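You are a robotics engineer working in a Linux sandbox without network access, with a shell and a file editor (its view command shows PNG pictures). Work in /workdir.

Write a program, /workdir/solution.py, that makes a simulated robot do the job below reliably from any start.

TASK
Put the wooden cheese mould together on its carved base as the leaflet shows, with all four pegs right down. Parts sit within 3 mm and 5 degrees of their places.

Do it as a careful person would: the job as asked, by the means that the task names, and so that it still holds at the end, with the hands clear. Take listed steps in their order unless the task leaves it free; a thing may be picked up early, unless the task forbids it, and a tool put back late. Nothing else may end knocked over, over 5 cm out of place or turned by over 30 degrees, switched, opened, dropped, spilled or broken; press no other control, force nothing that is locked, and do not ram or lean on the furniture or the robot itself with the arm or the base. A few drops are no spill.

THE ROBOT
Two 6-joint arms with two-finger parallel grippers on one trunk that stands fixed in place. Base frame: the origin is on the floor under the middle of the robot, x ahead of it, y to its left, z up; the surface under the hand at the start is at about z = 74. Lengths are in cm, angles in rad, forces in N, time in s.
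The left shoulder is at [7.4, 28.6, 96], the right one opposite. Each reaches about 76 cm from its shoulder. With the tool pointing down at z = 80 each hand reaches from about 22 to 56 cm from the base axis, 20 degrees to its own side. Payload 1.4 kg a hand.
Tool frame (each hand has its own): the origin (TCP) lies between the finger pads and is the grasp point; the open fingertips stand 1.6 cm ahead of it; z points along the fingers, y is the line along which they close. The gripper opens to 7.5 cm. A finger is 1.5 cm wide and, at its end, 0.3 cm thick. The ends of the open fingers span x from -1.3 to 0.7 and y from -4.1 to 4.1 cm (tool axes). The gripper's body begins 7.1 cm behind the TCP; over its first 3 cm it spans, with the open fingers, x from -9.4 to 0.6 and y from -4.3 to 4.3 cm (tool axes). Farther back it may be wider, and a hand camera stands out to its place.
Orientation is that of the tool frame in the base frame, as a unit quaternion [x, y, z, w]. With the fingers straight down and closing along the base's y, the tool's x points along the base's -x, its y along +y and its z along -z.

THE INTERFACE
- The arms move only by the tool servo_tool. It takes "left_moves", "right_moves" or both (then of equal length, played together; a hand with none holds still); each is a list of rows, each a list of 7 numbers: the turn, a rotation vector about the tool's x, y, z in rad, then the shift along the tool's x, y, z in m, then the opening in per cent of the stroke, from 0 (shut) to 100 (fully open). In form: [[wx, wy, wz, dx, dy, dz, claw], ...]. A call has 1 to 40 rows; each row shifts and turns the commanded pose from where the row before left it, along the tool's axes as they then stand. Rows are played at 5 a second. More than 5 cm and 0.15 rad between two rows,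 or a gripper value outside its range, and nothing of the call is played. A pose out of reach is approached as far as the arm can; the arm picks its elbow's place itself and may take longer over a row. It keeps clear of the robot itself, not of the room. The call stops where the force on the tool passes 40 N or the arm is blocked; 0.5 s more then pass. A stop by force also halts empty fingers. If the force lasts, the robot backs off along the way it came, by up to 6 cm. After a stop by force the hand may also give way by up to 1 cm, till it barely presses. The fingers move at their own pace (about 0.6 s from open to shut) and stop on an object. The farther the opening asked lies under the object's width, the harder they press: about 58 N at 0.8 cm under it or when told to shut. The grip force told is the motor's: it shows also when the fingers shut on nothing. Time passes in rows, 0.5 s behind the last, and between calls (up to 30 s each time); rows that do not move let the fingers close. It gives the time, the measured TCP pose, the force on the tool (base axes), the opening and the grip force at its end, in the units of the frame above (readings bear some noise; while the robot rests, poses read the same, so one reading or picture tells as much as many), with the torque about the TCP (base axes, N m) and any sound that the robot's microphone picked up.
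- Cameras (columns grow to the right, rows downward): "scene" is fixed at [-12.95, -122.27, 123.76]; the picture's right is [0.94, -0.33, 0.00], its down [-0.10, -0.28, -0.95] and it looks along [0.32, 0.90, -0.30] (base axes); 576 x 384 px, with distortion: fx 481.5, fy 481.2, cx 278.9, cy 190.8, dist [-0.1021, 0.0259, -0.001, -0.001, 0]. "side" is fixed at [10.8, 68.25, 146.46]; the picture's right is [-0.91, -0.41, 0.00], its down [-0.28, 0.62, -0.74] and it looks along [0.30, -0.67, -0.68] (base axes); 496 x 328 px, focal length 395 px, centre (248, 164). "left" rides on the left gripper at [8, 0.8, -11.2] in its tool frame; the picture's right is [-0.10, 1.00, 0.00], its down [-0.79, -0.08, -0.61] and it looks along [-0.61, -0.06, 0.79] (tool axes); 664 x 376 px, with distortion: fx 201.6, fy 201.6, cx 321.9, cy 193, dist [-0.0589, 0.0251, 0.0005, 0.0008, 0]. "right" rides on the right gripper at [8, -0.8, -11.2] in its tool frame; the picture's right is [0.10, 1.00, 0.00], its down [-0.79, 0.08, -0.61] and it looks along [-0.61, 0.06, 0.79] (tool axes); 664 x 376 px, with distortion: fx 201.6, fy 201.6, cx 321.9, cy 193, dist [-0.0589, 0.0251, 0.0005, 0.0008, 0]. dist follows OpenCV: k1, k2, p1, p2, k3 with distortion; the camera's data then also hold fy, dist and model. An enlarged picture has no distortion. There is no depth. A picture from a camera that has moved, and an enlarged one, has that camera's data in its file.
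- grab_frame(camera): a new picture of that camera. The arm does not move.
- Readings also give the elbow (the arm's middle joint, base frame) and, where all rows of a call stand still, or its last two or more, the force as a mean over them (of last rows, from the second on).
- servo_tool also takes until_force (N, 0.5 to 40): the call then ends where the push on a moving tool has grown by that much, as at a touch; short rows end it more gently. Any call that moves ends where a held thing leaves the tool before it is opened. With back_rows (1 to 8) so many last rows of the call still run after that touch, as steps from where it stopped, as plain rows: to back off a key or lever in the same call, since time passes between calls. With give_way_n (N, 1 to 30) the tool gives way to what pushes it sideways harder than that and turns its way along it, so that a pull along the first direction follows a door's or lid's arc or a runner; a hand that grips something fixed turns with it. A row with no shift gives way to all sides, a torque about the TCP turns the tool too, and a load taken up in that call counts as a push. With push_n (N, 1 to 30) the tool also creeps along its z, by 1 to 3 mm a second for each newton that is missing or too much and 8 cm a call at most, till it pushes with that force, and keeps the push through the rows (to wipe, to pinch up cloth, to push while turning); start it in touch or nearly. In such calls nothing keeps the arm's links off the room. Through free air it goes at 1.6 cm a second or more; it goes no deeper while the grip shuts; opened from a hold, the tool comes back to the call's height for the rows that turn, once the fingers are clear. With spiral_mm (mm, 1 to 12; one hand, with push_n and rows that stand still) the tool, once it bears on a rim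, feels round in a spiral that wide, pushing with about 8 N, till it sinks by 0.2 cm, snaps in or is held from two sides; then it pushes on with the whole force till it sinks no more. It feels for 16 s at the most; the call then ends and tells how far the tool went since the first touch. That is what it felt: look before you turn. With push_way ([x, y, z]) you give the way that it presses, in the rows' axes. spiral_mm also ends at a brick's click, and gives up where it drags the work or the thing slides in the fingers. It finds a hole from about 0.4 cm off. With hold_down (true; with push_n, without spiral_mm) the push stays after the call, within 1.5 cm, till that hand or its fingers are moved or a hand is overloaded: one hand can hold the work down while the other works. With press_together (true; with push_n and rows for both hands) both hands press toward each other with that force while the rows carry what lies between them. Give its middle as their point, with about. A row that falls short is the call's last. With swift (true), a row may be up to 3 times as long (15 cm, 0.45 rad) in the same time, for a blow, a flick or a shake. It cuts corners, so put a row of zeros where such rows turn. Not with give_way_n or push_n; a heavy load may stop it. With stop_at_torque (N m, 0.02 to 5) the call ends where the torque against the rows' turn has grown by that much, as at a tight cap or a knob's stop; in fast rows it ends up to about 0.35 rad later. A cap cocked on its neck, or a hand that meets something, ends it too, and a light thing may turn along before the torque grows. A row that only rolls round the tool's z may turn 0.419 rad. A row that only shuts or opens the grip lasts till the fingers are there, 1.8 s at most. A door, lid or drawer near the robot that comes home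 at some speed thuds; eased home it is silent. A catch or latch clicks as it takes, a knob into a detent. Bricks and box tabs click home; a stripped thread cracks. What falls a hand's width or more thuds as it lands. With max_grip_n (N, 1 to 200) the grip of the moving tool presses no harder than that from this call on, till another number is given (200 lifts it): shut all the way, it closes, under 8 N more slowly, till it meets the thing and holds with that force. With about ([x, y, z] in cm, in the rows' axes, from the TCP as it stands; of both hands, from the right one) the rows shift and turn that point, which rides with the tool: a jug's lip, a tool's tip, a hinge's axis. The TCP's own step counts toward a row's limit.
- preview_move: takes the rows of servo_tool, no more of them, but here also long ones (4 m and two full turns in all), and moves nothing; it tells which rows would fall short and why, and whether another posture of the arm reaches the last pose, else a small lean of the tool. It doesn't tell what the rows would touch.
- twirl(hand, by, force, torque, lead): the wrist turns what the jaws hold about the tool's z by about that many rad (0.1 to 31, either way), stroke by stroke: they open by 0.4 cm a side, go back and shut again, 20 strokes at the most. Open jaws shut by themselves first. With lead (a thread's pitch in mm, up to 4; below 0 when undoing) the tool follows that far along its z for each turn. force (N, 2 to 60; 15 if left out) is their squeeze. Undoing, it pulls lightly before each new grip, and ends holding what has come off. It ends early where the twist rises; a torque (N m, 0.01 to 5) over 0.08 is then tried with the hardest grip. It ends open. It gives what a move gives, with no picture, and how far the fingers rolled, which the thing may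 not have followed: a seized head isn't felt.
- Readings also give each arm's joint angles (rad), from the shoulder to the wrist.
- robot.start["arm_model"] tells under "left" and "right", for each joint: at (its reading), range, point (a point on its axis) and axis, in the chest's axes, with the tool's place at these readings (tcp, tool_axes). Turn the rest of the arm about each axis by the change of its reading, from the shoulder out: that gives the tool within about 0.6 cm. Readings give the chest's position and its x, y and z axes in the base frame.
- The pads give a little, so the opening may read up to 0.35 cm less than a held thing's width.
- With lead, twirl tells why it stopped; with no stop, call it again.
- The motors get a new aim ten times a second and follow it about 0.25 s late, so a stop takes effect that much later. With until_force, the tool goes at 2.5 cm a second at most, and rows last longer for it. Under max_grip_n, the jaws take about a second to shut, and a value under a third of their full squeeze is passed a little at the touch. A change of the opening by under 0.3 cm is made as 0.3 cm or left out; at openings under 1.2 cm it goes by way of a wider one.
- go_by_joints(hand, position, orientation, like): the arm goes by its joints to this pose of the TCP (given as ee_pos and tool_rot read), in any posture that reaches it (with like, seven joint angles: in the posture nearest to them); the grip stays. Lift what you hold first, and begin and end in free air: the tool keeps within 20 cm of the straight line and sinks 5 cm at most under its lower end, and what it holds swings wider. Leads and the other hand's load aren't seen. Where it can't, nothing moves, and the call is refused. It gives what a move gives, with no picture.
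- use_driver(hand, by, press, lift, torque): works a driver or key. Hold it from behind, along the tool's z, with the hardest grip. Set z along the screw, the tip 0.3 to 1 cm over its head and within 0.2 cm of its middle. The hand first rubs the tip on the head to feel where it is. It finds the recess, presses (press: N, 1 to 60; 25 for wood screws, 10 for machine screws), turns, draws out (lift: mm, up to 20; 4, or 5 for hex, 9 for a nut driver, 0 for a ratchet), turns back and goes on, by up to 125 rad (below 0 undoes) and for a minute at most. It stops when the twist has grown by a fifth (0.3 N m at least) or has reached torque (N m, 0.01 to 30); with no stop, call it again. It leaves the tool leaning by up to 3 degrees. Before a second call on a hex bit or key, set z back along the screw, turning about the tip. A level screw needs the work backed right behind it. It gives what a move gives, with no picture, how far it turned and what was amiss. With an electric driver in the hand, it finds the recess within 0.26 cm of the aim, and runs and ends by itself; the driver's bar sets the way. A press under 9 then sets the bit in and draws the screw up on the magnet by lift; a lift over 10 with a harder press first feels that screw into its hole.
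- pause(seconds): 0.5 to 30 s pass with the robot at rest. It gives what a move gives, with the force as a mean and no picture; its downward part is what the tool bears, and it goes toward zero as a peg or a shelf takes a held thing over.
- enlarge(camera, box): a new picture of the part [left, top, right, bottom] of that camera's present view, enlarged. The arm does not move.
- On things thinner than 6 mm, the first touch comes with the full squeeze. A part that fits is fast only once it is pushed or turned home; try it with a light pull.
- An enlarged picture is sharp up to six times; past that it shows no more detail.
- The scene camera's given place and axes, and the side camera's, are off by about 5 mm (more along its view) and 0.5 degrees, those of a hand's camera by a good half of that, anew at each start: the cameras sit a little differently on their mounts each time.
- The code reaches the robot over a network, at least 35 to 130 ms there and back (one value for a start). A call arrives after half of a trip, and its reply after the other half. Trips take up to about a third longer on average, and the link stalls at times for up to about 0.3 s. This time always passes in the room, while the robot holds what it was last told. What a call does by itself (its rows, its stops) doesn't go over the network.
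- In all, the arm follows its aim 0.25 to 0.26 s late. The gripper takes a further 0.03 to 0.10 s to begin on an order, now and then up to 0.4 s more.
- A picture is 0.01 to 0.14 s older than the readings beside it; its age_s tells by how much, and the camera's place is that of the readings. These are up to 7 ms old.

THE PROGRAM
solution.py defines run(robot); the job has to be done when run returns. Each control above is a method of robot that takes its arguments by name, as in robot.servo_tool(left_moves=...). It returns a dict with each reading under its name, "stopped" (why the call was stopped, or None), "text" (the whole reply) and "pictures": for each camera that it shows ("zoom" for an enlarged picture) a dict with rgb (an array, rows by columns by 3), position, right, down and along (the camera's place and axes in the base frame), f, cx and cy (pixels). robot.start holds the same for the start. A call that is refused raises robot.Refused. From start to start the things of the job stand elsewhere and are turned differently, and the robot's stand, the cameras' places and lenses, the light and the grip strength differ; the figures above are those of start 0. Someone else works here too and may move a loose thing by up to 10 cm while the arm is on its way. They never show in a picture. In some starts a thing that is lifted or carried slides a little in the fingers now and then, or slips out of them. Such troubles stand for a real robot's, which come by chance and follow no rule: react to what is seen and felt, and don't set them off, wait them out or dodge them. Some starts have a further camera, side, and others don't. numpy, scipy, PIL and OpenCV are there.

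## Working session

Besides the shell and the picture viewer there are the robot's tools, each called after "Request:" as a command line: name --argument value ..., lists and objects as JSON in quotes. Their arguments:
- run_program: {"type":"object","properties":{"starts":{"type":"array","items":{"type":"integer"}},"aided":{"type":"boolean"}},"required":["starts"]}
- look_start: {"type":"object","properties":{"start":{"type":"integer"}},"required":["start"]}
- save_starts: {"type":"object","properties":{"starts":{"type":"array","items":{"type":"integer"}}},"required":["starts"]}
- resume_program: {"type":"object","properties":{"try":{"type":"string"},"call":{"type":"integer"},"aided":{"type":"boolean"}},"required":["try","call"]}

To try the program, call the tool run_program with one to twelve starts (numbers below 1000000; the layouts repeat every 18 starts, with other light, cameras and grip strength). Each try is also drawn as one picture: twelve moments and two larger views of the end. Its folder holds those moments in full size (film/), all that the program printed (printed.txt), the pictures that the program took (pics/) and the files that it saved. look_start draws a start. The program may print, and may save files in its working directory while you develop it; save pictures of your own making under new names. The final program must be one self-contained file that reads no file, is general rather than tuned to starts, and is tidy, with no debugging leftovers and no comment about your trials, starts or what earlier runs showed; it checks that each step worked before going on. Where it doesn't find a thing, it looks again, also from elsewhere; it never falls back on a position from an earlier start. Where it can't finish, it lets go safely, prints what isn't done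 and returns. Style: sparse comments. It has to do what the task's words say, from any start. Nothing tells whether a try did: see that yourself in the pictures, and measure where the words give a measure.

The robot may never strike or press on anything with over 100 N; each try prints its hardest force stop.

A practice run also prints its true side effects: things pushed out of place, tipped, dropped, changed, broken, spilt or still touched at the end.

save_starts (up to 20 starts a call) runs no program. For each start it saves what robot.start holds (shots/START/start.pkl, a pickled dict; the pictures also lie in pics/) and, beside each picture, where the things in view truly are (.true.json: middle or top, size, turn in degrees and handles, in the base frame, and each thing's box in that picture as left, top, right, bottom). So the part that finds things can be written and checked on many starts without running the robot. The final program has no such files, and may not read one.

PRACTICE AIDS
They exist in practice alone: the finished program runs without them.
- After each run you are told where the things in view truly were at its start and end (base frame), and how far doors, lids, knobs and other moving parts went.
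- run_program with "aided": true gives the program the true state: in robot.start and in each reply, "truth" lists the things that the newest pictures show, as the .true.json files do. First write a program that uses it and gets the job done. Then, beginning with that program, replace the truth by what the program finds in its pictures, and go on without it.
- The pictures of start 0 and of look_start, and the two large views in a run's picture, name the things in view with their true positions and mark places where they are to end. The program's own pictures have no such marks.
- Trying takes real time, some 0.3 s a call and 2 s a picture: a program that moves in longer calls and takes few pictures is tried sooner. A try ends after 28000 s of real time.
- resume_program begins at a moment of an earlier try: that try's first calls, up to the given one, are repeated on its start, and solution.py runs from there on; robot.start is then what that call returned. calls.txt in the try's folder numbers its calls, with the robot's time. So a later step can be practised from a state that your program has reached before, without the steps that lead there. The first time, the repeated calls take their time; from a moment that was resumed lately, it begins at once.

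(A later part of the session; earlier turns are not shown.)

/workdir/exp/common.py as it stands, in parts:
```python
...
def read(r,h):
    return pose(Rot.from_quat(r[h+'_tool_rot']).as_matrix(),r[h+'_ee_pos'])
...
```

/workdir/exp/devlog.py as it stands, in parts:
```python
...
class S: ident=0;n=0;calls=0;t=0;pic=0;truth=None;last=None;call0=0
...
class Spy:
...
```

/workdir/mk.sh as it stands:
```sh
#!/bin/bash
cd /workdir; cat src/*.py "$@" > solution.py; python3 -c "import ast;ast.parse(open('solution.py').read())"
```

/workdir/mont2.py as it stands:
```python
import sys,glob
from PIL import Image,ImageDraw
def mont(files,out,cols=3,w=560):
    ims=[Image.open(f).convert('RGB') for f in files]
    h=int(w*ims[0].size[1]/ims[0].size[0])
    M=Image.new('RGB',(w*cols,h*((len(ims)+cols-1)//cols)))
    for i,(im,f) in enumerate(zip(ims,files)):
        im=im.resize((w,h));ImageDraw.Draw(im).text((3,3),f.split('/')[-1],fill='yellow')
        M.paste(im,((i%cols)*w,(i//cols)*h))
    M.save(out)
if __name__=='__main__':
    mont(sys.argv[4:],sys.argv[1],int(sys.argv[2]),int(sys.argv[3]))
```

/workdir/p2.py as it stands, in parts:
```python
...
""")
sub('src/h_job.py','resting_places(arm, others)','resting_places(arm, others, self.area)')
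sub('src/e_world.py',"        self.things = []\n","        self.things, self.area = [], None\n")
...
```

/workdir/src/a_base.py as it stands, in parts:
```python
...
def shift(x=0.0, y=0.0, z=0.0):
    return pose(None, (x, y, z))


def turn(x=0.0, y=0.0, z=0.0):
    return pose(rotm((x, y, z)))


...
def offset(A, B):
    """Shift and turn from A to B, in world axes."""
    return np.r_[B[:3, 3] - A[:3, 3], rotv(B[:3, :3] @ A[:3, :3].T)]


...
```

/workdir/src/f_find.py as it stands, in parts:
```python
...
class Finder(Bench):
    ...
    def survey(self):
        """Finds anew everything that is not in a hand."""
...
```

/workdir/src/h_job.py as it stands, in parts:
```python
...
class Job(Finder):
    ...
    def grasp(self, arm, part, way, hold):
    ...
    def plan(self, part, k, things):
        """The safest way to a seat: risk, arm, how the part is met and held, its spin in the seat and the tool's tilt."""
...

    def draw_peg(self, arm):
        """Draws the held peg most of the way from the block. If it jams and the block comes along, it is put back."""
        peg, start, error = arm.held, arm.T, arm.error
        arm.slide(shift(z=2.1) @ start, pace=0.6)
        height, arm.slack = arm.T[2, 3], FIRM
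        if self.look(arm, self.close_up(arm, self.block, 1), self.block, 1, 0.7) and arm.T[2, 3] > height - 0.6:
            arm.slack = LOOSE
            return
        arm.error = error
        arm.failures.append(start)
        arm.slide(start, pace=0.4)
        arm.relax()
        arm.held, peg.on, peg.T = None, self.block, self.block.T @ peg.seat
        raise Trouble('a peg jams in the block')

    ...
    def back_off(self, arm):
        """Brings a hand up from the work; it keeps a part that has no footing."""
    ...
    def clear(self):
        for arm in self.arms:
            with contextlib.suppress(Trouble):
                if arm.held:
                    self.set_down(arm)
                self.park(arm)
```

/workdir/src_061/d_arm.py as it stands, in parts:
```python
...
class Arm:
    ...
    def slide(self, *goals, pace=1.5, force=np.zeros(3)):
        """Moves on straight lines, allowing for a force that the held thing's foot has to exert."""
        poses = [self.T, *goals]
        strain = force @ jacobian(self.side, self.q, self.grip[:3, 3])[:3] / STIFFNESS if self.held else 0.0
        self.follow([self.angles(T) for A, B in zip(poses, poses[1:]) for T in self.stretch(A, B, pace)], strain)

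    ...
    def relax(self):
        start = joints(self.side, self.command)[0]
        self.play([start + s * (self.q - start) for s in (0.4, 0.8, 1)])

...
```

Request:
run_program --starts '[200,211,182]' --aided true

```text
start 200: the program ran to its end; ended at 310 s after 182 calls; force stops 0; side effects: mould peg block tipped; mould peg block on the floor; mould peg on the floor; mould peg on the floor; mould peg on the floor; picture: runs/066_start200/film.png
truly, at the start (base frame, cm): carved mould base middle [57.3, 6.7, 75.0], turned 6.0 degrees; tenon wall middle [47.2, 29.8, 77.0], turned 80.0 degrees; slotted wall middle [61.6, 24.2, 77.0], turned 67.0 degrees; tenon wall middle [37.6, -24.1, 77.0], turned 103.0 degrees; slotted wall middle [51.0, -22.2, 77.0], turned 100.0 degrees; mould peg middle [36.5, 19.1, 78.0], turned -88.0 degrees; mould peg middle [36.7, 15.1, 78.0], turned -88.0 degrees; mould peg middle [36.8, 11.1, 78.0], turned -88.0 degrees; mould peg middle [36.9, 7.1, 78.0], turned -88.0 degrees; peg block middle [36.7, 13.1, 75.6], turned -88.0 degrees
truly, at the end (base frame, cm): carved mould base middle [57.3, 6.7, 75.0], turned 6.0 degrees; tenon wall middle [47.2, 29.8, 77.0], turned 80.0 degrees; slotted wall middle [61.6, 24.2, 77.0], turned 67.0 degrees; tenon wall middle [37.6, -24.1, 77.0], turned 103.0 degrees; slotted wall middle [51.0, -22.2, 77.0], turned 100.0 degrees; mould peg middle [3.0, 16.0, 5.2], turned -118.0 degrees; mould peg middle [4.1, 24.4, 0.7], turned 10.0 degrees; mould peg middle [22.0, 11.3, 0.7], turned -70.0 degrees; mould peg middle [11.5, 69.2, 0.7], turned -63.0 degrees
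0 l peg-6 in got side -0.0 out -3.9 rise 0.8 share 0.94 dz -0.01 true ([36.8, 13.0, 75.6], 0, -88.0)
1 l peg+6 in got side 0.3 out -4.6 rise 0.6 share 0.95 dz -0.02 true ([36.6, 13.2, 75.6], 0, -89.0)
2 l peg-6 side got side 4.4 out 0.1 rise 0.9 share 0.94 dz 0.00 true ([36.4, 13.0, 75.6], 0, -86.0)
3 r peg+6 side got side 4.7 out -0.1 rise 0.4 share 0.98 dz -0.04 true ([36.3, 12.9, 75.6], 0, -87.0)
4 l peg-6 out got side -0.2 out 4.7 rise 0.7 share 0.17 dz 0.00 true ([31.5, 15.2, 76.0], 11, -140.0)
the peg block is not where it was
6 l peg-6 in got side 0.0 out -4.7 rise 0.6 share 0.94 dz 0.02 true ([31.5, 14.9, 75.6], 0, -140.0)
7 l peg+6 out got side 0.0 out 4.7 rise 0.6 share 0.74 dz -0.66 true ([31.0, 15.5, 76.2], 3, -135.0)

start 211: the program ran to its end; ended at 318 s after 192 calls; force stops 0; side effects: none; picture: runs/066_start211/film.png
truly, at the start (base frame, cm): carved mould base middle [41.8, -1.0, 75.0], turned -79.0 degrees; tenon wall middle [19.6, 13.8, 77.0], turned 90.0 degrees; slotted wall middle [37.9, 21.8, 77.0], turned 132.0 degrees; tenon wall middle [31.9, -41.8, 77.0], turned -111.0 degrees; slotted wall middle [38.6, -21.1, 77.0], turned 70.0 degrees; mould peg middle [25.2, 13.5, 78.0], turned -91.0 degrees; mould peg middle [25.1, 9.5, 78.0], turned -91.0 degrees; mould peg middle [25.1, 5.5, 78.0], turned -91.0 degrees; mould peg middle [25.0, 1.5, 78.0], turned -91.0 degrees; peg block middle [25.1, 7.5, 75.6], turned -91.0 degrees; leaflet middle [69.4, 4.7, 87.3], turned -97.0 degrees
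truly, at the end (base frame, cm): carved mould base middle [41.8, -1.0, 75.0], turned -79.0 degrees; tenon wall middle [19.6, 13.8, 77.0], turned 90.0 degrees; slotted wall middle [37.9, 21.8, 77.0], turned 132.0 degrees; tenon wall middle [31.9, -41.8, 77.0], turned -111.0 degrees; slotted wall middle [38.6, -21.1, 77.0], turned 70.0 degrees; mould peg middle [29.6, 13.6, 78.0], turned -114.0 degrees; mould peg middle [28.9, 9.7, 78.0], turned -102.0 degrees; mould peg middle [28.4, 5.7, 78.0], turned -114.0 degrees; mould peg middle [27.8, 1.8, 78.0], turned -76.0 degrees; peg block middle [28.7, 7.7, 75.6], turned -99.0 degrees
0 l peg-6 in got side 0.1 out -4.6 rise 0.7 share 0.92 dz 0.00 true ([25.2, 7.2, 75.6], 0, -92.0)
1 r peg+6 in got side 0.0 out -4.7 rise 0.7 share 0.94 dz -0.06 true ([25.2, 7.6, 75.6], 0, -92.0)
2 l peg-6 side got side 4.5 out -0.0 rise 0.7 share 0.92 dz -0.00 true ([25.0, 7.4, 75.6], 0, -90.0)
3 l peg+6 side got side 4.7 out 0.2 rise 0.4 share 0.97 dz -0.03 true ([24.8, 7.5, 75.6], 0, -90.0)
4 l peg-6 out got side 0.1 out 4.8 rise 0.5 share 0.24 dz 0.00 true ([26.1, 8.1, 76.1], 5, -75.0)
5 l peg+6 out got side 0.4 out 3.9 rise 0.3 share 0.16 dz 0.00 true ([28.3, 7.7, 76.0], 8, -96.0)
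6 r peg-6 in got side 0.0 out -4.8 rise 0.4 share 0.97 dz -0.04 true ([27.9, 7.5, 75.6], 0, -95.0)
7 l peg+6 out got side 0.3 out 4.5 rise 0.2 share 0.94 dz -0.12 true ([28.7, 7.9, 75.7], 2, -101.0)

start 182: the program ran to its end; ended at 518 s after 303 calls; force stops 0; side effects: none; picture: runs/066_start182/film.png
truly, at the start (base frame, cm): carved mould base middle [57.3, 6.7, 75.0], turned 6.0 degrees; tenon wall middle [47.2, 29.8, 77.0], turned 80.0 degrees; slotted wall middle [61.6, 24.1, 77.0], turned 67.0 degrees; tenon wall middle [37.6, -24.1, 77.0], turned 103.0 degrees; slotted wall middle [51.0, -22.3, 77.0], turned 100.0 degrees; mould peg middle [36.5, 19.1, 78.0], turned -88.0 degrees; mould peg middle [36.7, 15.1, 78.0], turned -88.0 degrees; mould peg middle [36.8, 11.1, 78.0], turned -88.0 degrees; mould peg middle [36.9, 7.1, 78.0], turned -88.0 degrees; peg block middle [36.7, 13.1, 75.6], turned -88.0 degrees
truly, at the end (base frame, cm): carved mould base middle [57.3, 6.7, 75.0], turned 6.0 degrees; tenon wall middle [47.2, 29.8, 77.0], turned 80.0 degrees; slotted wall middle [61.6, 24.1, 77.0], turned 67.0 degrees; tenon wall middle [37.6, -24.1, 77.0], turned 103.0 degrees; slotted wall middle [51.0, -22.3, 77.0], turned 100.0 degrees; mould peg middle [36.8, 19.3, 78.0], turned -85.0 degrees; mould peg middle [36.2, 15.2, 78.0], turned -101.0 degrees; mould peg middle [35.3, 11.4, 78.0], turned -100.0 degrees; mould peg middle [34.8, 7.6, 78.0], turned -102.0 degrees; peg block middle [35.8, 13.4, 75.6], turned -100.0 degrees
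0 l peg-6 in got side -0.2 out -4.2 rise 0.7 share 0.93 dz -0.01 true ([36.6, 13.0, 75.6], 0, -87.0)
1 l peg+6 in got side -0.1 out -5.0 rise 0.6 share 0.95 dz -0.02 true ([36.6, 13.2, 75.6], 0, -87.0)
2 r peg-6 side got side 4.6 out -0.3 rise 0.3 share 0.97 dz -0.06 true ([36.7, 12.8, 75.6], 0, -88.0)
3 l peg+6 side got side 4.3 out -0.1 rise 0.4 share 0.97 dz 0.02 true ([36.9, 13.0, 75.6], 0, -90.0)
4 l peg-6 out got side -0.1 out 4.3 rise 0.5 share 0.90 dz -0.51 true ([35.7, 13.2, 76.0], 3, -99.0)
the left hand missed the peg
6 r peg-6 in got side 0.0 out -4.7 rise 0.4 share 0.86 dz -0.04 true ([35.5, 12.8, 75.6], 0, -100.0)
the left hand missed the peg
```

```bash
cd /workdir && tail -24 runs/066_start200/log.txt | cut -c1-170; echo; grep -n -B12 -m1 "missed" runs/066_start182/log.txt | cut -c1-170
```

```text
[155 256s]    slide miss [-0.01 -0.06  0.27] [-0.06 -0.13 -0.10] F [0.0, -0.5, -0.6]
[156 256s] look left peg block 0.94 [  31.10   15.04 -142.06] err [-0.05] [ 0.82 -2.18] f 341  
[156 256s]        HELD peg 1.00 [  -6.17   -0.02    1.18   -1.68   -4.92 -150.69] true-est [0.03 0.02 0.13] grip [-0.24 -0.00  7.07]
[157 259s]    slide miss [-0.03 -0.05 -0.04] [-0.00  0.21 -0.33] F [0.2, -0.2, -0.7]
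[158 260s] >> back_off
[160 263s]    claw 3.12 3.12
[161 266s]    slide miss [ 0.05 -0.05  0.23] [-0.07 -0.20  0.01] F [-0.3, 0.6, -0.6]
[162 267s]    claw 2.9 2.82
[166 278s] look left peg block 0.97 [  31.63   14.63 -142.25] err [-0.30] [ 1.93 -1.08] f 404  
[167 281s]    slide miss [ 0.11 -0.06  0.10] [-0.22 -0.33 -0.21] F [-0.3, -0.3, 0.6]
[168 281s] look left peg block 0.89 [  31.66   14.75 -142.08] err [-0.28] [ 2.20 -0.85] f 397  
[169 283s]    slide miss [ 0.12 -0.12  0.11] [-0.42 -0.12 -0.18] F [0.4, 0.2, 0.0]
[170 284s]    settle True 1 [-0.09  0.00 -0.02] [-0.06  0.46 -0.16]
[171 286s]    claw 0 1.54
[172 288s]    slide miss [ 0.18 -0.07  0.14] [ 0.03 -0.56  0.21] F [0.4, 0.2, -0.3]
[173 289s]    settle True 1 [ 0.09 -0.02  0.01] [ 0.23 -0.24  0.13]
[174 291s]    slide miss [ 0.15 -0.08  0.33] [-0.18 -0.27  0.06] F [1.7, 0.3, -1.4]
[175 291s] look left peg block 0.74 [  30.88   15.40 -136.58] err [-0.94] [2.14 1.62] f 343  
[175 291s]        HELD peg 0.98 [ 5.94 -0.08  0.34 -1.77  3.87 -5.76] true-est [-0.03 -0.07  0.27] grip [-0.30  0.00  7.03]
[176 293s]    slide miss [-0.16 -0.05 -0.00] [-0.26  0.40 -0.28] F [0.5, 0.6, 1.0]
[177 294s] >> back_off
[179 297s] TEXT servo_tool heard: thud, thud, thud
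[179 297s]    claw 3.14 3.14
[180 300s]    slide miss [ 0.03 -0.08  0.15] [0.08 0.10 0.02] F [-1.1, 0.7, -0.1]

108-[121 188s]    slide miss [0.29 0.02 0.03] [ 0.35 -0.42  0.03] F [0.3, 0.2, 1.0]
109-[122 189s] >> back_off
110-[124 191s]    claw 3.14 3.14
111-[125 194s]    slide miss [-0.11 -0.03  0.26] [-0.01 -0.08 -0.08] F [0.5, -0.1, -0.8]
112-[126 196s]    claw 2.9 2.84
113-[129 199s] look left peg block 0.78 [  36.10   13.00 -101.55] err [-0.26] [ 1.64 -0.75] f 384  
114-[130 202s]    slide miss [-0.03 -0.16  0.01] [-0.24  0.16 -0.38] F [0.4, -0.6, 0.1]
115-[131 202s] look left peg block 0.75 [  35.87   12.63 -101.25] err [-0.24] [ 1.45 -1.11] f 385  
116-[132 204s]    settle True 1 [ 0.00  0.00 -0.03] [0.20 0.34 0.06]
117-[133 206s]    slide miss [ 0.22 -0.05  0.08] [-0.13 -0.23  0.07] F [-0.2, -0.2, 0.4]
118-[135 208s]    settle True 2 [-0.10 -0.01  0.07] [ 0.29  0.25 -0.17]
119-[136 209s]    claw 0 0.0
120:[136 209s] TROUBLE the left hand missed the peg
```

```bash
cd /workdir && ls runs/066_start200/film runs/066_start200/fit* | tr '\n' ' '
```

```text
runs/066_start200/fit007.jpg runs/066_start200/fit008.jpg runs/066_start200/fit009.jpg runs/066_start200/fit010.jpg runs/066_start200/fit017.jpg runs/066_start200/fit018.jpg runs/066_start200/fit019.jpg runs/066_start200/fit020.jpg runs/066_start200/fit026.jpg runs/066_start200/fit028.jpg runs/066_start200/fit038.jpg runs/066_start200/fit047.jpg runs/066_start200/fit049.jpg runs/066_start200/fit055.jpg runs/066_start200/fit064.jpg runs/066_start200/fit066.jpg runs/066_start200/fit076.jpg runs/066_start200/fit087.jpg runs/066_start200/fit089.jpg runs/066_start200/fit096.jpg runs/066_start200/fit107.jpg runs/066_start200/fit109.jpg runs/066_start200/fit117.jpg runs/066_start200/fit126.jpg runs/066_start200/fit127.jpg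 runs/066_start200/fit133.jpg runs/066_start200/fit134.jpg runs/066_start200/fit135.jpg runs/066_start200/fit136.jpg runs/066_start200/fit142.jpg runs/066_start200/fit143.jpg runs/066_start200/fit144.jpg runs/066_start200/fit149.jpg runs/066_start200/fit151.jpg runs/066_start200/fit156.jpg runs/066_start200/fit166.jpg runs/066_start200/fit168.jpg runs/066_start200/fit175.jpg  runs/066_start200/film: 00_0s.png 01_18s.png 02_47s.png 03_67s.png 04_83s.png 05_104s.png 06_132s.png 07_156s.png 08_190s.png 09_222s.png 10_276s.png 11_310s.png 
```

```bash
cd /workdir/runs && python3 ../mont2.py /tmp/m.png 2 620 066_start182/fit120.jpg 066_start182/fit129.jpg 066_start182/fit131.jpg 066_start200/fit175.jpg; sed -n 100,108p 066_start182/log.txt | cut -c1-170; sed -n 121,175p 066_start182/log.txt | grep -v "slide\|claw\|settle" | cut -c1-150
```

```text
[114 177s] look left peg block 0.96 [ 37.07  12.81 -89.71] err [-0.14] [1.14 0.25] f 413  
[115 179s]    slide miss [0.15 0.09 0.03] [-0.20 -0.19  0.07] F [-0.3, -0.1, 0.0]
[116 180s]    settle True 1 [ 0.04 -0.12  0.03] [-0.18 -0.09 -0.33]
[117 181s]    claw 0 1.54
[118 183s]    slide miss [ 0.01  0.00 -0.03] [-0.71 -0.15 -0.24] F [0.1, 0.3, 2.6]
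[119 185s]    slide miss [0.22 0.01 0.43] [-0.16 -0.82  0.00] F [0.4, 0.4, -1.2]
[120 185s] look left peg block 0.90 [  35.35   13.07 -100.99] err [-0.65] [0.76 3.02] f 424  
[120 185s]        HELD peg 0.96 [-5.81 -0.07  0.50 -3.61 -3.46 12.03] true-est [-0.02 -0.05  0.21] grip [-0.52  0.00  6.90]
[121 188s]    slide miss [0.29 0.02 0.03] [ 0.35 -0.42  0.03] F [0.3, 0.2, 1.0]
[136 209s] >> back_off
[139 215s] >> survey
[141 222s] >> search
[142 222s] identify [57.00  7.00 75.43]
[143 222s]       try base  0.92 [57.00  6.50 74.00  0.00  0.00  5.22]
[143 222s] look left base 0.92 [56.90  6.05  4.43] err [-0.17] [ 0.56 -0.97] f 508  
[143 222s] identify [35.00 12.00 75.60]
[144 222s]       try peg block  0.77 [  35.50   13.50   74.00    0.00   -0.00 -101.25]
[144 222s]       try slotted wall propped 0.66 [ 32.43  11.91  80.85 157.50   0.00  69.34]
[144 222s]       try slotted wall propped 0.71 [ 34.80  16.28  78.77  -0.00 -26.00  76.84]
[144 222s] look left peg block 0.78 [  35.50   13.50 -101.25] err [-0.17] [ 0.56 -0.97] f 602 FAILED 
[144 222s] identify [47.00 29.00 77.00]
[145 222s]       try tenon wall  0.97 [  47.50   29.50   74.00   -0.00    0.00 -100.30]
[145 222s] look left tenon wall 0.97 [  47.37   29.67 -102.01] err [0.01] [ 0.80 -0.42] f 782  
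[145 222s] identify [61.00 26.00 77.00]
[146 222s]       try slotted wall propped 0.95 [60.00 26.00 75.00 -0.00  0.00 -5.66]
[146 222s] look left slotted wall 0.95 [ 61.65  23.60 -24.87] err [0.01] [ 0.80 -0.42] f 646  
[146 222s] identify [28.00 -9.00 75.60]
[147 222s] identify [32.00  6.00 77.00]
[148 222s]       try slotted wall propped 0.61 [ 29.47   2.33  76.93   0.00 -13.00 -92.51]
[152 260s] >> search
[154 260s] look right base 0.93 [57.68  6.37  5.14] err [-0.29] [ 0.84 -0.61] f 558  
[154 260s] identify [36.00 13.00 75.60]
[155 260s]       try peg block  0.75 [  36.50   15.00   74.00    0.00   -0.00 -101.25]
[155 260s]       try slotted wall propped 0.69 [  35.27    7.70   78.77    0.00  -26.00 -100.01]
[155 260s] look right peg block 0.75 [  36.50   15.00 -101.25] err [-0.29] [ 0.84 -0.61] f 584 FAILED 
[155 260s] identify [ 53.00 -22.00  77.00]
[156 260s]       try tenon wall  0.61 [ 50.50 -22.50  74.00  -0.00   0.00  10.36]
[156 260s]       try slotted wall  0.96 [ 51.00 -22.50  74.00  -0.00  -0.00  12.49]
[156 260s] look right slotted wall 0.96 [ 50.97 -22.50   9.28] err [0.02] [ 0.62 -0.37] f 558  
[156 260s] identify [ 38.00 -25.00  77.00]
[157 260s]       try tenon wall  0.98 [ 37.50 -24.00  74.00  -0.00   0.00 100.36]
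[157 260s] look right tenon wall 0.98 [ 37.47 -24.12 102.12] err [-0.08] [ 0.78 -0.35] f 626  
[161 280s] >> search
[163 280s] look left base 0.92 [56.50  5.58  4.52] err [-0.31] [ 0.71 -1.06] f 727  
[163 280s] identify [ 17.00 -12.00  75.60]
[164 280s] identify [22.00 -5.00 75.60]
[165 280s] identify [27.00 29.00 75.60]
[170 293s] >> search
[172 293s] look right base 0.95 [57.55  6.27  5.26] err [-0.48] [ 0.87 -0.78] f 775  
[172 293s] identify [28.00 -4.00 75.60]
[173 293s] identify [ 24.00 -49.00  75.60]
[174 293s] identify [ 28.00 -11.00  75.60]
[179 308s] >> search
[181 308s] look left base 0.87 [57.01  5.90  4.12] err [0.52] [ 1.03 -1.27] f 757  
[181 308s] identify [45.00  7.00 75.60]
[186 322s] >> search
[188 322s] look right base 0.88 [57.45  6.08  5.28] err [-0.15] [1.12 0.01] f 868  
[192 334s] >> search
[194 334s] look left base 0.96 [57.32  6.21  4.29] err [-0.11] [ 1.33 -0.85] f 556  
[194 334s] identify [36.00 14.00 75.60]
[195 334s]       try peg block  0.79 [  36.00   13.50   74.00    0.00   -0.00 -101.25]
[195 334s] look left peg block 0.80 [  36.00   13.50 -101.25] err [-0.11] [ 1.33 -0.85] f 669 FAILED 
```

View /tmp/m.png

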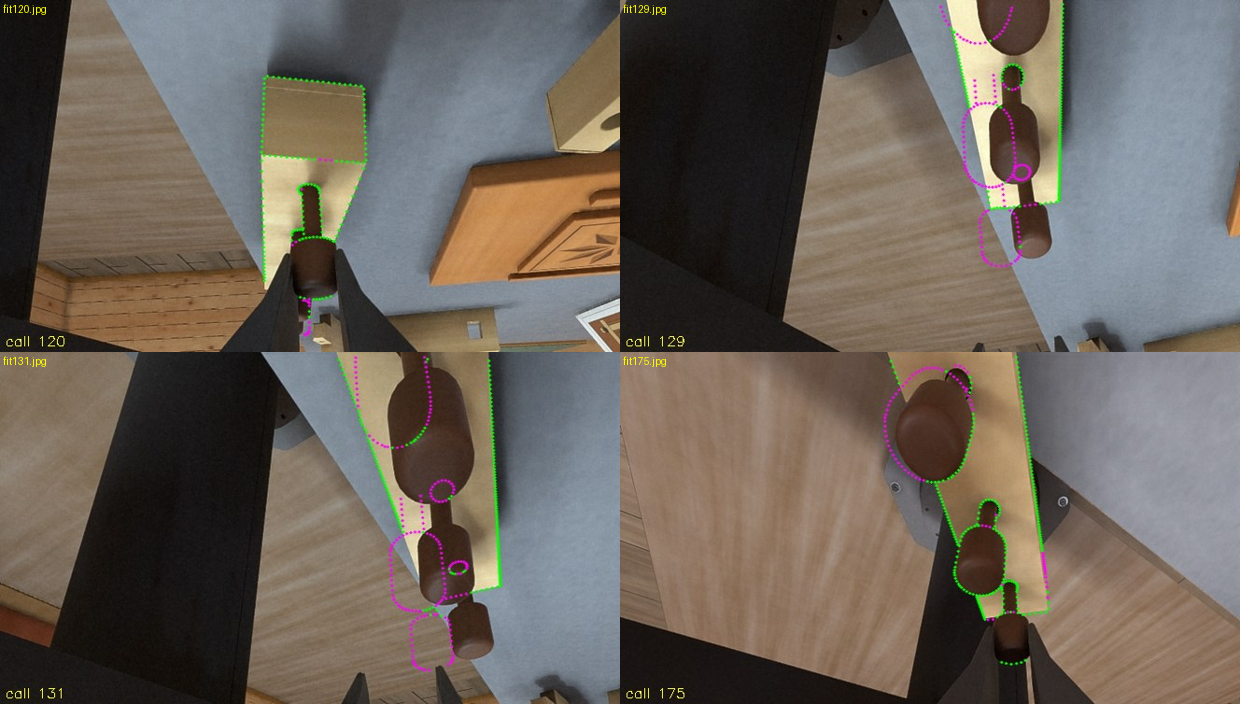

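```bash
cd /workdir && python3 - <<'EOF'
p='src/h_job.py';s=open(p).read()
old=s[s.index('    def draw_peg(self, arm):'):s.index('        height, arm.slack = arm.T[2, 3], FIRM')]
new='''    def draw_peg(self, arm):
        """Draws the held peg most of the way from the block, leaning to its middle: leaning outward, a peg binds.
        If the block comes along all the same, it is put back."""
        peg, start, error = arm.held, arm.T, arm.error
        hole = self.block.T @ peg.seat @ shift(z=1.3)
        leant = hole @ turn(y=-3 * DEG * np.sign(peg.seat[0, 3])) @ inv(hole) @ start
        arm.slide(leant, pace=0.3)
        arm.slide(shift(z=2.1) @ leant, pace=0.6)
'''
open(p,'w').write(s.replace(old,new))
EOF
cat > exp/e26.py <<'EOF'
def run(robot):
    spy=Spy(robot);job=S.job=Job(spy);job.survey();out=[]
    rng=np.random.default_rng(int(abs(sum(robot.start['pictures']['scene']['position']))*1e4))
    def truth():
        tr=[t for t in S.truth if t['name']=='peg block']
        return tr and (tr[0]['centre'],tr[0]['tilt'],tr[0]['yaw'])
    for n in range(10):
        pegs=sorted(job.all(PEG,job.block),key=lambda t:t.seat[0,3]);peg=pegs[[1,2,1,2,0,3,0,3,0,3][n]]
        side,outw=((0,-3),(2,-3),(0,3),(2,3),(0,2.5),(0,2.5),(3,2),(-3,2),(2,-3),(-2,-3))[n]
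        risk,arm,way,hold,spin,tilt=job.plan(peg,int(rng.integers(4)),job.things)
        try:
            job.grasp(arm,peg,way,hold)
            s=np.sign(peg.seat[0,3])
            P=job.block.T@peg.seat@shift(z=1.3)
            T0=arm.T;rel=inv(job.block.T)@T0
            arm.slide(P@turn(side*DEG,s*outw*DEG)@inv(P)@arm.T,pace=.3)
            job.draw_peg(arm);tr=truth()
            got=(job.block.T[:3,:3].T@offset(T0,arm.T)[3:])/DEG
            out.append('%d %s peg%+d asked %s got side %.1f out %.1f share %.2f true %s'%(n,arm.name[0],peg.seat[0,3],(side,outw),got[0],s*got[1],S.last[0],tr))
            arm.slide(shift(z=-1.2)@arm.T,job.block.T@rel,pace=.4);arm.relax()
            arm.held,peg.on,peg.T=None,job.block,job.block.T@peg.seat
            job.back_off(arm)
        except Trouble as e:
            out.append('%d %s'%(n,e));job.back_off(arm);job.survey()
    job.clear();print('\n'.join(out))
EOF
./mk.sh exp/devlog.py exp/e26.py
```

```text
(no output)
```

Request:
run_program --starts '[200,211,185]' --aided true

```text
start 200: the program ran to its end; ended at 367 s after 220 calls; force stops 0; side effects: none; picture: runs/067_start200/film.png
truly, at the start (base frame, cm): carved mould base middle [57.3, 6.7, 75.0], turned 6.0 degrees; tenon wall middle [47.2, 29.8, 77.0], turned 80.0 degrees; slotted wall middle [61.6, 24.2, 77.0], turned 67.0 degrees; tenon wall middle [37.6, -24.1, 77.0], turned 103.0 degrees; slotted wall middle [51.0, -22.2, 77.0], turned 100.0 degrees; mould peg middle [36.5, 19.1, 78.0], turned -88.0 degrees; mould peg middle [36.7, 15.1, 78.0], turned -88.0 degrees; mould peg middle [36.8, 11.1, 78.0], turned -88.0 degrees; mould peg middle [36.9, 7.1, 78.0], turned -88.0 degrees; peg block middle [36.7, 13.1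, 75.6], turned -88.0 degrees
truly, at the end (base frame, cm): carved mould base middle [57.3, 6.7, 75.0], turned 6.0 degrees; tenon wall middle [47.2, 29.8, 77.0], turned 80.0 degrees; slotted wall middle [61.6, 24.2, 77.0], turned 67.0 degrees; tenon wall middle [37.6, -24.1, 77.0], turned 103.0 degrees; slotted wall middle [51.0, -22.2, 77.0], turned 100.0 degrees; mould peg middle [35.4, 19.6, 78.0], turned -87.0 degrees; mould peg middle [35.7, 15.5, 78.0], turned -86.0 degrees; mould peg middle [36.0, 11.5, 78.0], turned -86.0 degrees; mould peg middle [36.2, 7.5, 78.0], turned -84.0 degrees; peg block middle [35.8, 13.5, 75.6], turned -86.0 degrees
0 l peg-2 asked (0, -3) got side 0.2 out -5.3 share 0.96 true ([36.7, 13.0, 75.6], 0, -88.0)
1 l peg+2 asked (2, -3) got side 1.5 out -5.6 share 0.97 true ([36.6, 13.2, 75.6], 0, -88.0)
2 l peg-2 asked (0, 3) got side -0.4 out -0.3 share 0.94 true ([36.6, 13.2, 75.6], 0, -88.0)
3 r peg+2 asked (2, 3) got side 1.6 out 0.0 share 0.97 true ([36.4, 13.3, 75.6], 0, -88.0)
4 l peg-6 asked (0, 2.5) got side -0.3 out -0.7 share 0.94 true ([36.5, 13.3, 75.6], 0, -88.0)
5 l peg+6 asked (0, 2.5) got side -0.1 out -0.6 share 0.97 true ([36.4, 13.3, 75.6], 0, -87.0)
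6 l peg-6 asked (3, 2) got side 2.9 out -0.9 share 0.94 true ([36.3, 13.4, 75.6], 0, -87.0)
7 l peg+6 asked (-3, 2) got side -2.5 out -1.0 share 0.97 true ([36.3, 13.4, 75.6], 0, -85.0)
8 l peg-6 asked (2, -3) got side 1.9 out -5.0 share 0.94 true ([36.1, 13.1, 75.6], 0, -86.0)
9 r peg+6 asked (-2, -3) got side -2.4 out -5.0 share 0.98 true ([35.9, 13.7, 75.6], 0, -85.0)

start 211: the program ran to its end; ended at 389 s after 229 calls; force stops 0; side effects: none; picture: runs/067_start211/film.png
truly, at the start (base frame, cm): carved mould base middle [41.8, -1.0, 75.0], turned -79.0 degrees; tenon wall middle [19.6, 13.8, 77.0], turned 90.0 degrees; slotted wall middle [37.9, 21.8, 77.0], turned 132.0 degrees; tenon wall middle [31.9, -41.8, 77.0], turned -111.0 degrees; slotted wall middle [38.6, -21.1, 77.0], turned 70.0 degrees; mould peg middle [25.2, 13.5, 78.0], turned -91.0 degrees; mould peg middle [25.1, 9.5, 78.0], turned -91.0 degrees; mould peg middle [25.1, 5.5, 78.0], turned -91.0 degrees; mould peg middle [25.0, 1.5, 78.0], turned -91.0 degrees; peg block middle [25.1, 7.5, 75.6], turned -91.0 degrees; leaflet middle [69.4, 4.7, 87.3], turned -97.0 degrees
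truly, at the end (base frame, cm): carved mould base middle [41.8, -1.0, 75.0], turned -79.0 degrees; tenon wall middle [19.6, 13.8, 77.0], turned 90.0 degrees; slotted wall middle [37.9, 21.8, 77.0], turned 132.0 degrees; tenon wall middle [31.9, -41.8, 77.0], turned -111.0 degrees; slotted wall middle [38.6, -21.1, 77.0], turned 70.0 degrees; mould peg middle [24.5, 13.5, 78.0], turned -90.0 degrees; mould peg middle [24.7, 9.3, 78.0], turned -88.0 degrees; mould peg middle [24.5, 5.4, 78.0], turned -90.0 degrees; mould peg middle [24.4, 1.4, 78.0], turned -91.0 degrees; peg block middle [24.5, 7.4, 75.6], turned -91.0 degrees
0 l peg-2 asked (0, -3) got side 0.2 out -5.3 share 0.95 true ([25.1, 7.3, 75.6], 0, -91.0)
1 r peg+2 asked (2, -3) got side 1.6 out -5.7 share 0.96 true ([25.0, 7.6, 75.6], 0, -91.0)
2 l peg-2 asked (0, 3) got side 0.1 out -0.2 share 0.95 true ([24.8, 7.4, 75.6], 0, -91.0)
3 l peg+2 asked (2, 3) got side 2.1 out -0.2 share 0.96 true ([24.7, 7.5, 75.6], 0, -91.0)
4 l peg-6 asked (0, 2.5) got side -0.1 out -0.8 share 0.95 true ([24.7, 7.7, 75.6], 0, -92.0)
5 l peg+6 asked (0, 2.5) got side -0.0 out -0.3 share 0.97 true ([24.7, 7.7, 75.6], 0, -91.0)
6 r peg-6 asked (3, 2) got side 2.8 out -0.2 share 0.83 true ([24.5, 7.7, 75.6], 0, -90.0)
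7 l peg+6 asked (-3, 2) got side -1.8 out -0.9 share 0.97 true ([24.6, 7.4, 75.6], 0, -90.0)
8 l peg-6 asked (2, -3) got side 1.9 out -5.0 share 0.93 true ([24.7, 7.2, 75.6], 0, -90.0)
9 r peg+6 asked (-2, -3) got side -2.1 out -4.8 share 0.95 true ([24.8, 7.9, 75.6], 0, -89.0)

start 185: the program ran to its end; ended at 372 s after 224 calls; force stops 0; side effects: none; picture: runs/067_start185/film.png
truly, at the start (base frame, cm): carved mould base middle [51.1, -12.7, 75.0], turned 90.0 degrees; tenon wall middle [30.9, 13.5, 77.0], turned 45.0 degrees; slotted wall middle [45.2, 16.9, 77.0], turned -149.0 degrees; tenon wall middle [50.0, -28.6, 77.0], turned 1.0 degrees; slotted wall middle [49.0, -36.4, 77.0], turned 64.0 degrees; mould peg middle [26.2, -10.3, 78.0], turned -74.0 degrees; mould peg middle [27.2, -14.1, 78.0], turned -74.0 degrees; mould peg middle [28.3, -18.0, 78.0], turned -74.0 degrees; mould peg middle [29.4, -21.8, 78.0], turned -74.0 degrees; peg block middle [27.8, -16.0, 75.6], turned -74.0 degrees
truly, at the end (base frame, cm): carved mould base middle [51.1, -12.7, 75.0], turned 90.0 degrees; tenon wall middle [30.9, 13.5, 77.0], turned 45.0 degrees; slotted wall middle [45.2, 16.9, 77.0], turned -149.0 degrees; tenon wall middle [50.0, -28.6, 77.0], turned 1.0 degrees; slotted wall middle [49.0, -36.4, 77.0], turned 64.0 degrees; mould peg middle [25.0, -10.9, 78.0], turned -78.0 degrees; mould peg middle [25.8, -14.9, 78.0], turned -78.0 degrees; mould peg middle [26.8, -18.8, 78.0], turned -74.0 degrees; mould peg middle [27.5, -22.6, 78.0], turned -73.0 degrees; peg block middle [26.3, -16.8, 75.6], turned -77.0 degrees
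0 r peg-2 asked (0, -3) got side 0.1 out -5.6 share 0.93 true ([28.0, -16.1, 75.6], 0, -75.0)
1 r peg+2 asked (2, -3) got side 2.1 out -5.1 share 0.97 true ([27.5, -15.9, 75.6], 0, -75.0)
2 r peg-2 asked (0, 3) got side 0.3 out 0.0 share 0.95 true ([27.5, -16.0, 75.6], 0, -76.0)
3 r peg+2 asked (2, 3) got side 1.9 out -0.1 share 0.95 true ([27.3, -16.2, 75.6], 0, -75.0)
4 r peg-6 asked (0, 2.5) got side 0.7 out -0.7 share 0.94 true ([27.1, -16.3, 75.6], 0, -76.0)
5 r peg+6 asked (0, 2.5) got side -0.1 out -0.5 share 0.97 true ([26.9, -16.5, 75.6], 0, -75.0)
6 r peg-6 asked (3, 2) got side 2.6 out -1.0 share 0.94 true ([26.8, -16.5, 75.6], 0, -76.0)
7 r peg+6 asked (-3, 2) got side -3.2 out -0.9 share 0.97 true ([26.7, -16.6, 75.6], 0, -75.0)
8 r peg-6 asked (2, -3) got side 1.6 out -5.2 share 0.95 true ([26.6, -16.7, 75.6], 0, -77.0)
9 r peg+6 asked (-2, -3) got side -1.8 out -5.7 share 0.96 true ([26.4, -16.7, 75.6], 0, -76.0)
```

```bash
cd /workdir && ./mk.sh && cp solution.py pure_068.py && rm -rf src_068 && cp -r src src_068 && wc -l solution.py && grep -n "truth\|open(\|imwrite\|pickle\|print(" solution.py; awk 'length>130' solution.py | wc -l; python3 -m pyflakes solution.py 2>&1 | head; cat meas.py
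```

```text
2022 solution.py
1359:def footprint(thing):
1398:    rims = np.vstack([footprint(t) for t in loose if not t.on])
2002:                print('Starting over from what is there:', trouble)
2022:    print('Not done: ' + '; '.join(undone) if undone else 'The mould is put together.')
0
python3.13: No module named pyflakes
import numpy as np,sys
# start | base x y yaw | 2 tenon, 2 slotted: x y yaw | 4 pegs: x y z
def meas(txt):
    for l in txt.strip().splitlines():
        v=np.array(l.replace('|',' ').split(),float);b=v[1:4];w=v[4:16].reshape(4,3);p=v[16:].reshape(4,3)
        a=np.radians(b[2]);R=np.array([[np.cos(a),np.sin(a)],[-np.sin(a),np.cos(a)]])
        f=lambda q:np.abs((q[:,:2]-b[:2])@R.T)
        dw=np.linalg.norm(f(w)-[[0,5.82]]*1*np.array([[1],[1],[0],[0]])-np.array([[0,0],[0,0],[5.8,0],[5.8,0]]),axis=1)
        dp=np.linalg.norm(np.c_[f(p)-(7.2,5.82),p[:,2]-79.7],axis=1)
        ang=np.abs((w[:,2]-b[2]+45)%90-45)
        print(int(v[0]),'walls mm',(10*dw).round(1),'pegs mm',(10*dp).round(1),'max turn',ang.max())
if __name__=='__main__': meas(sys.stdin.read())
```

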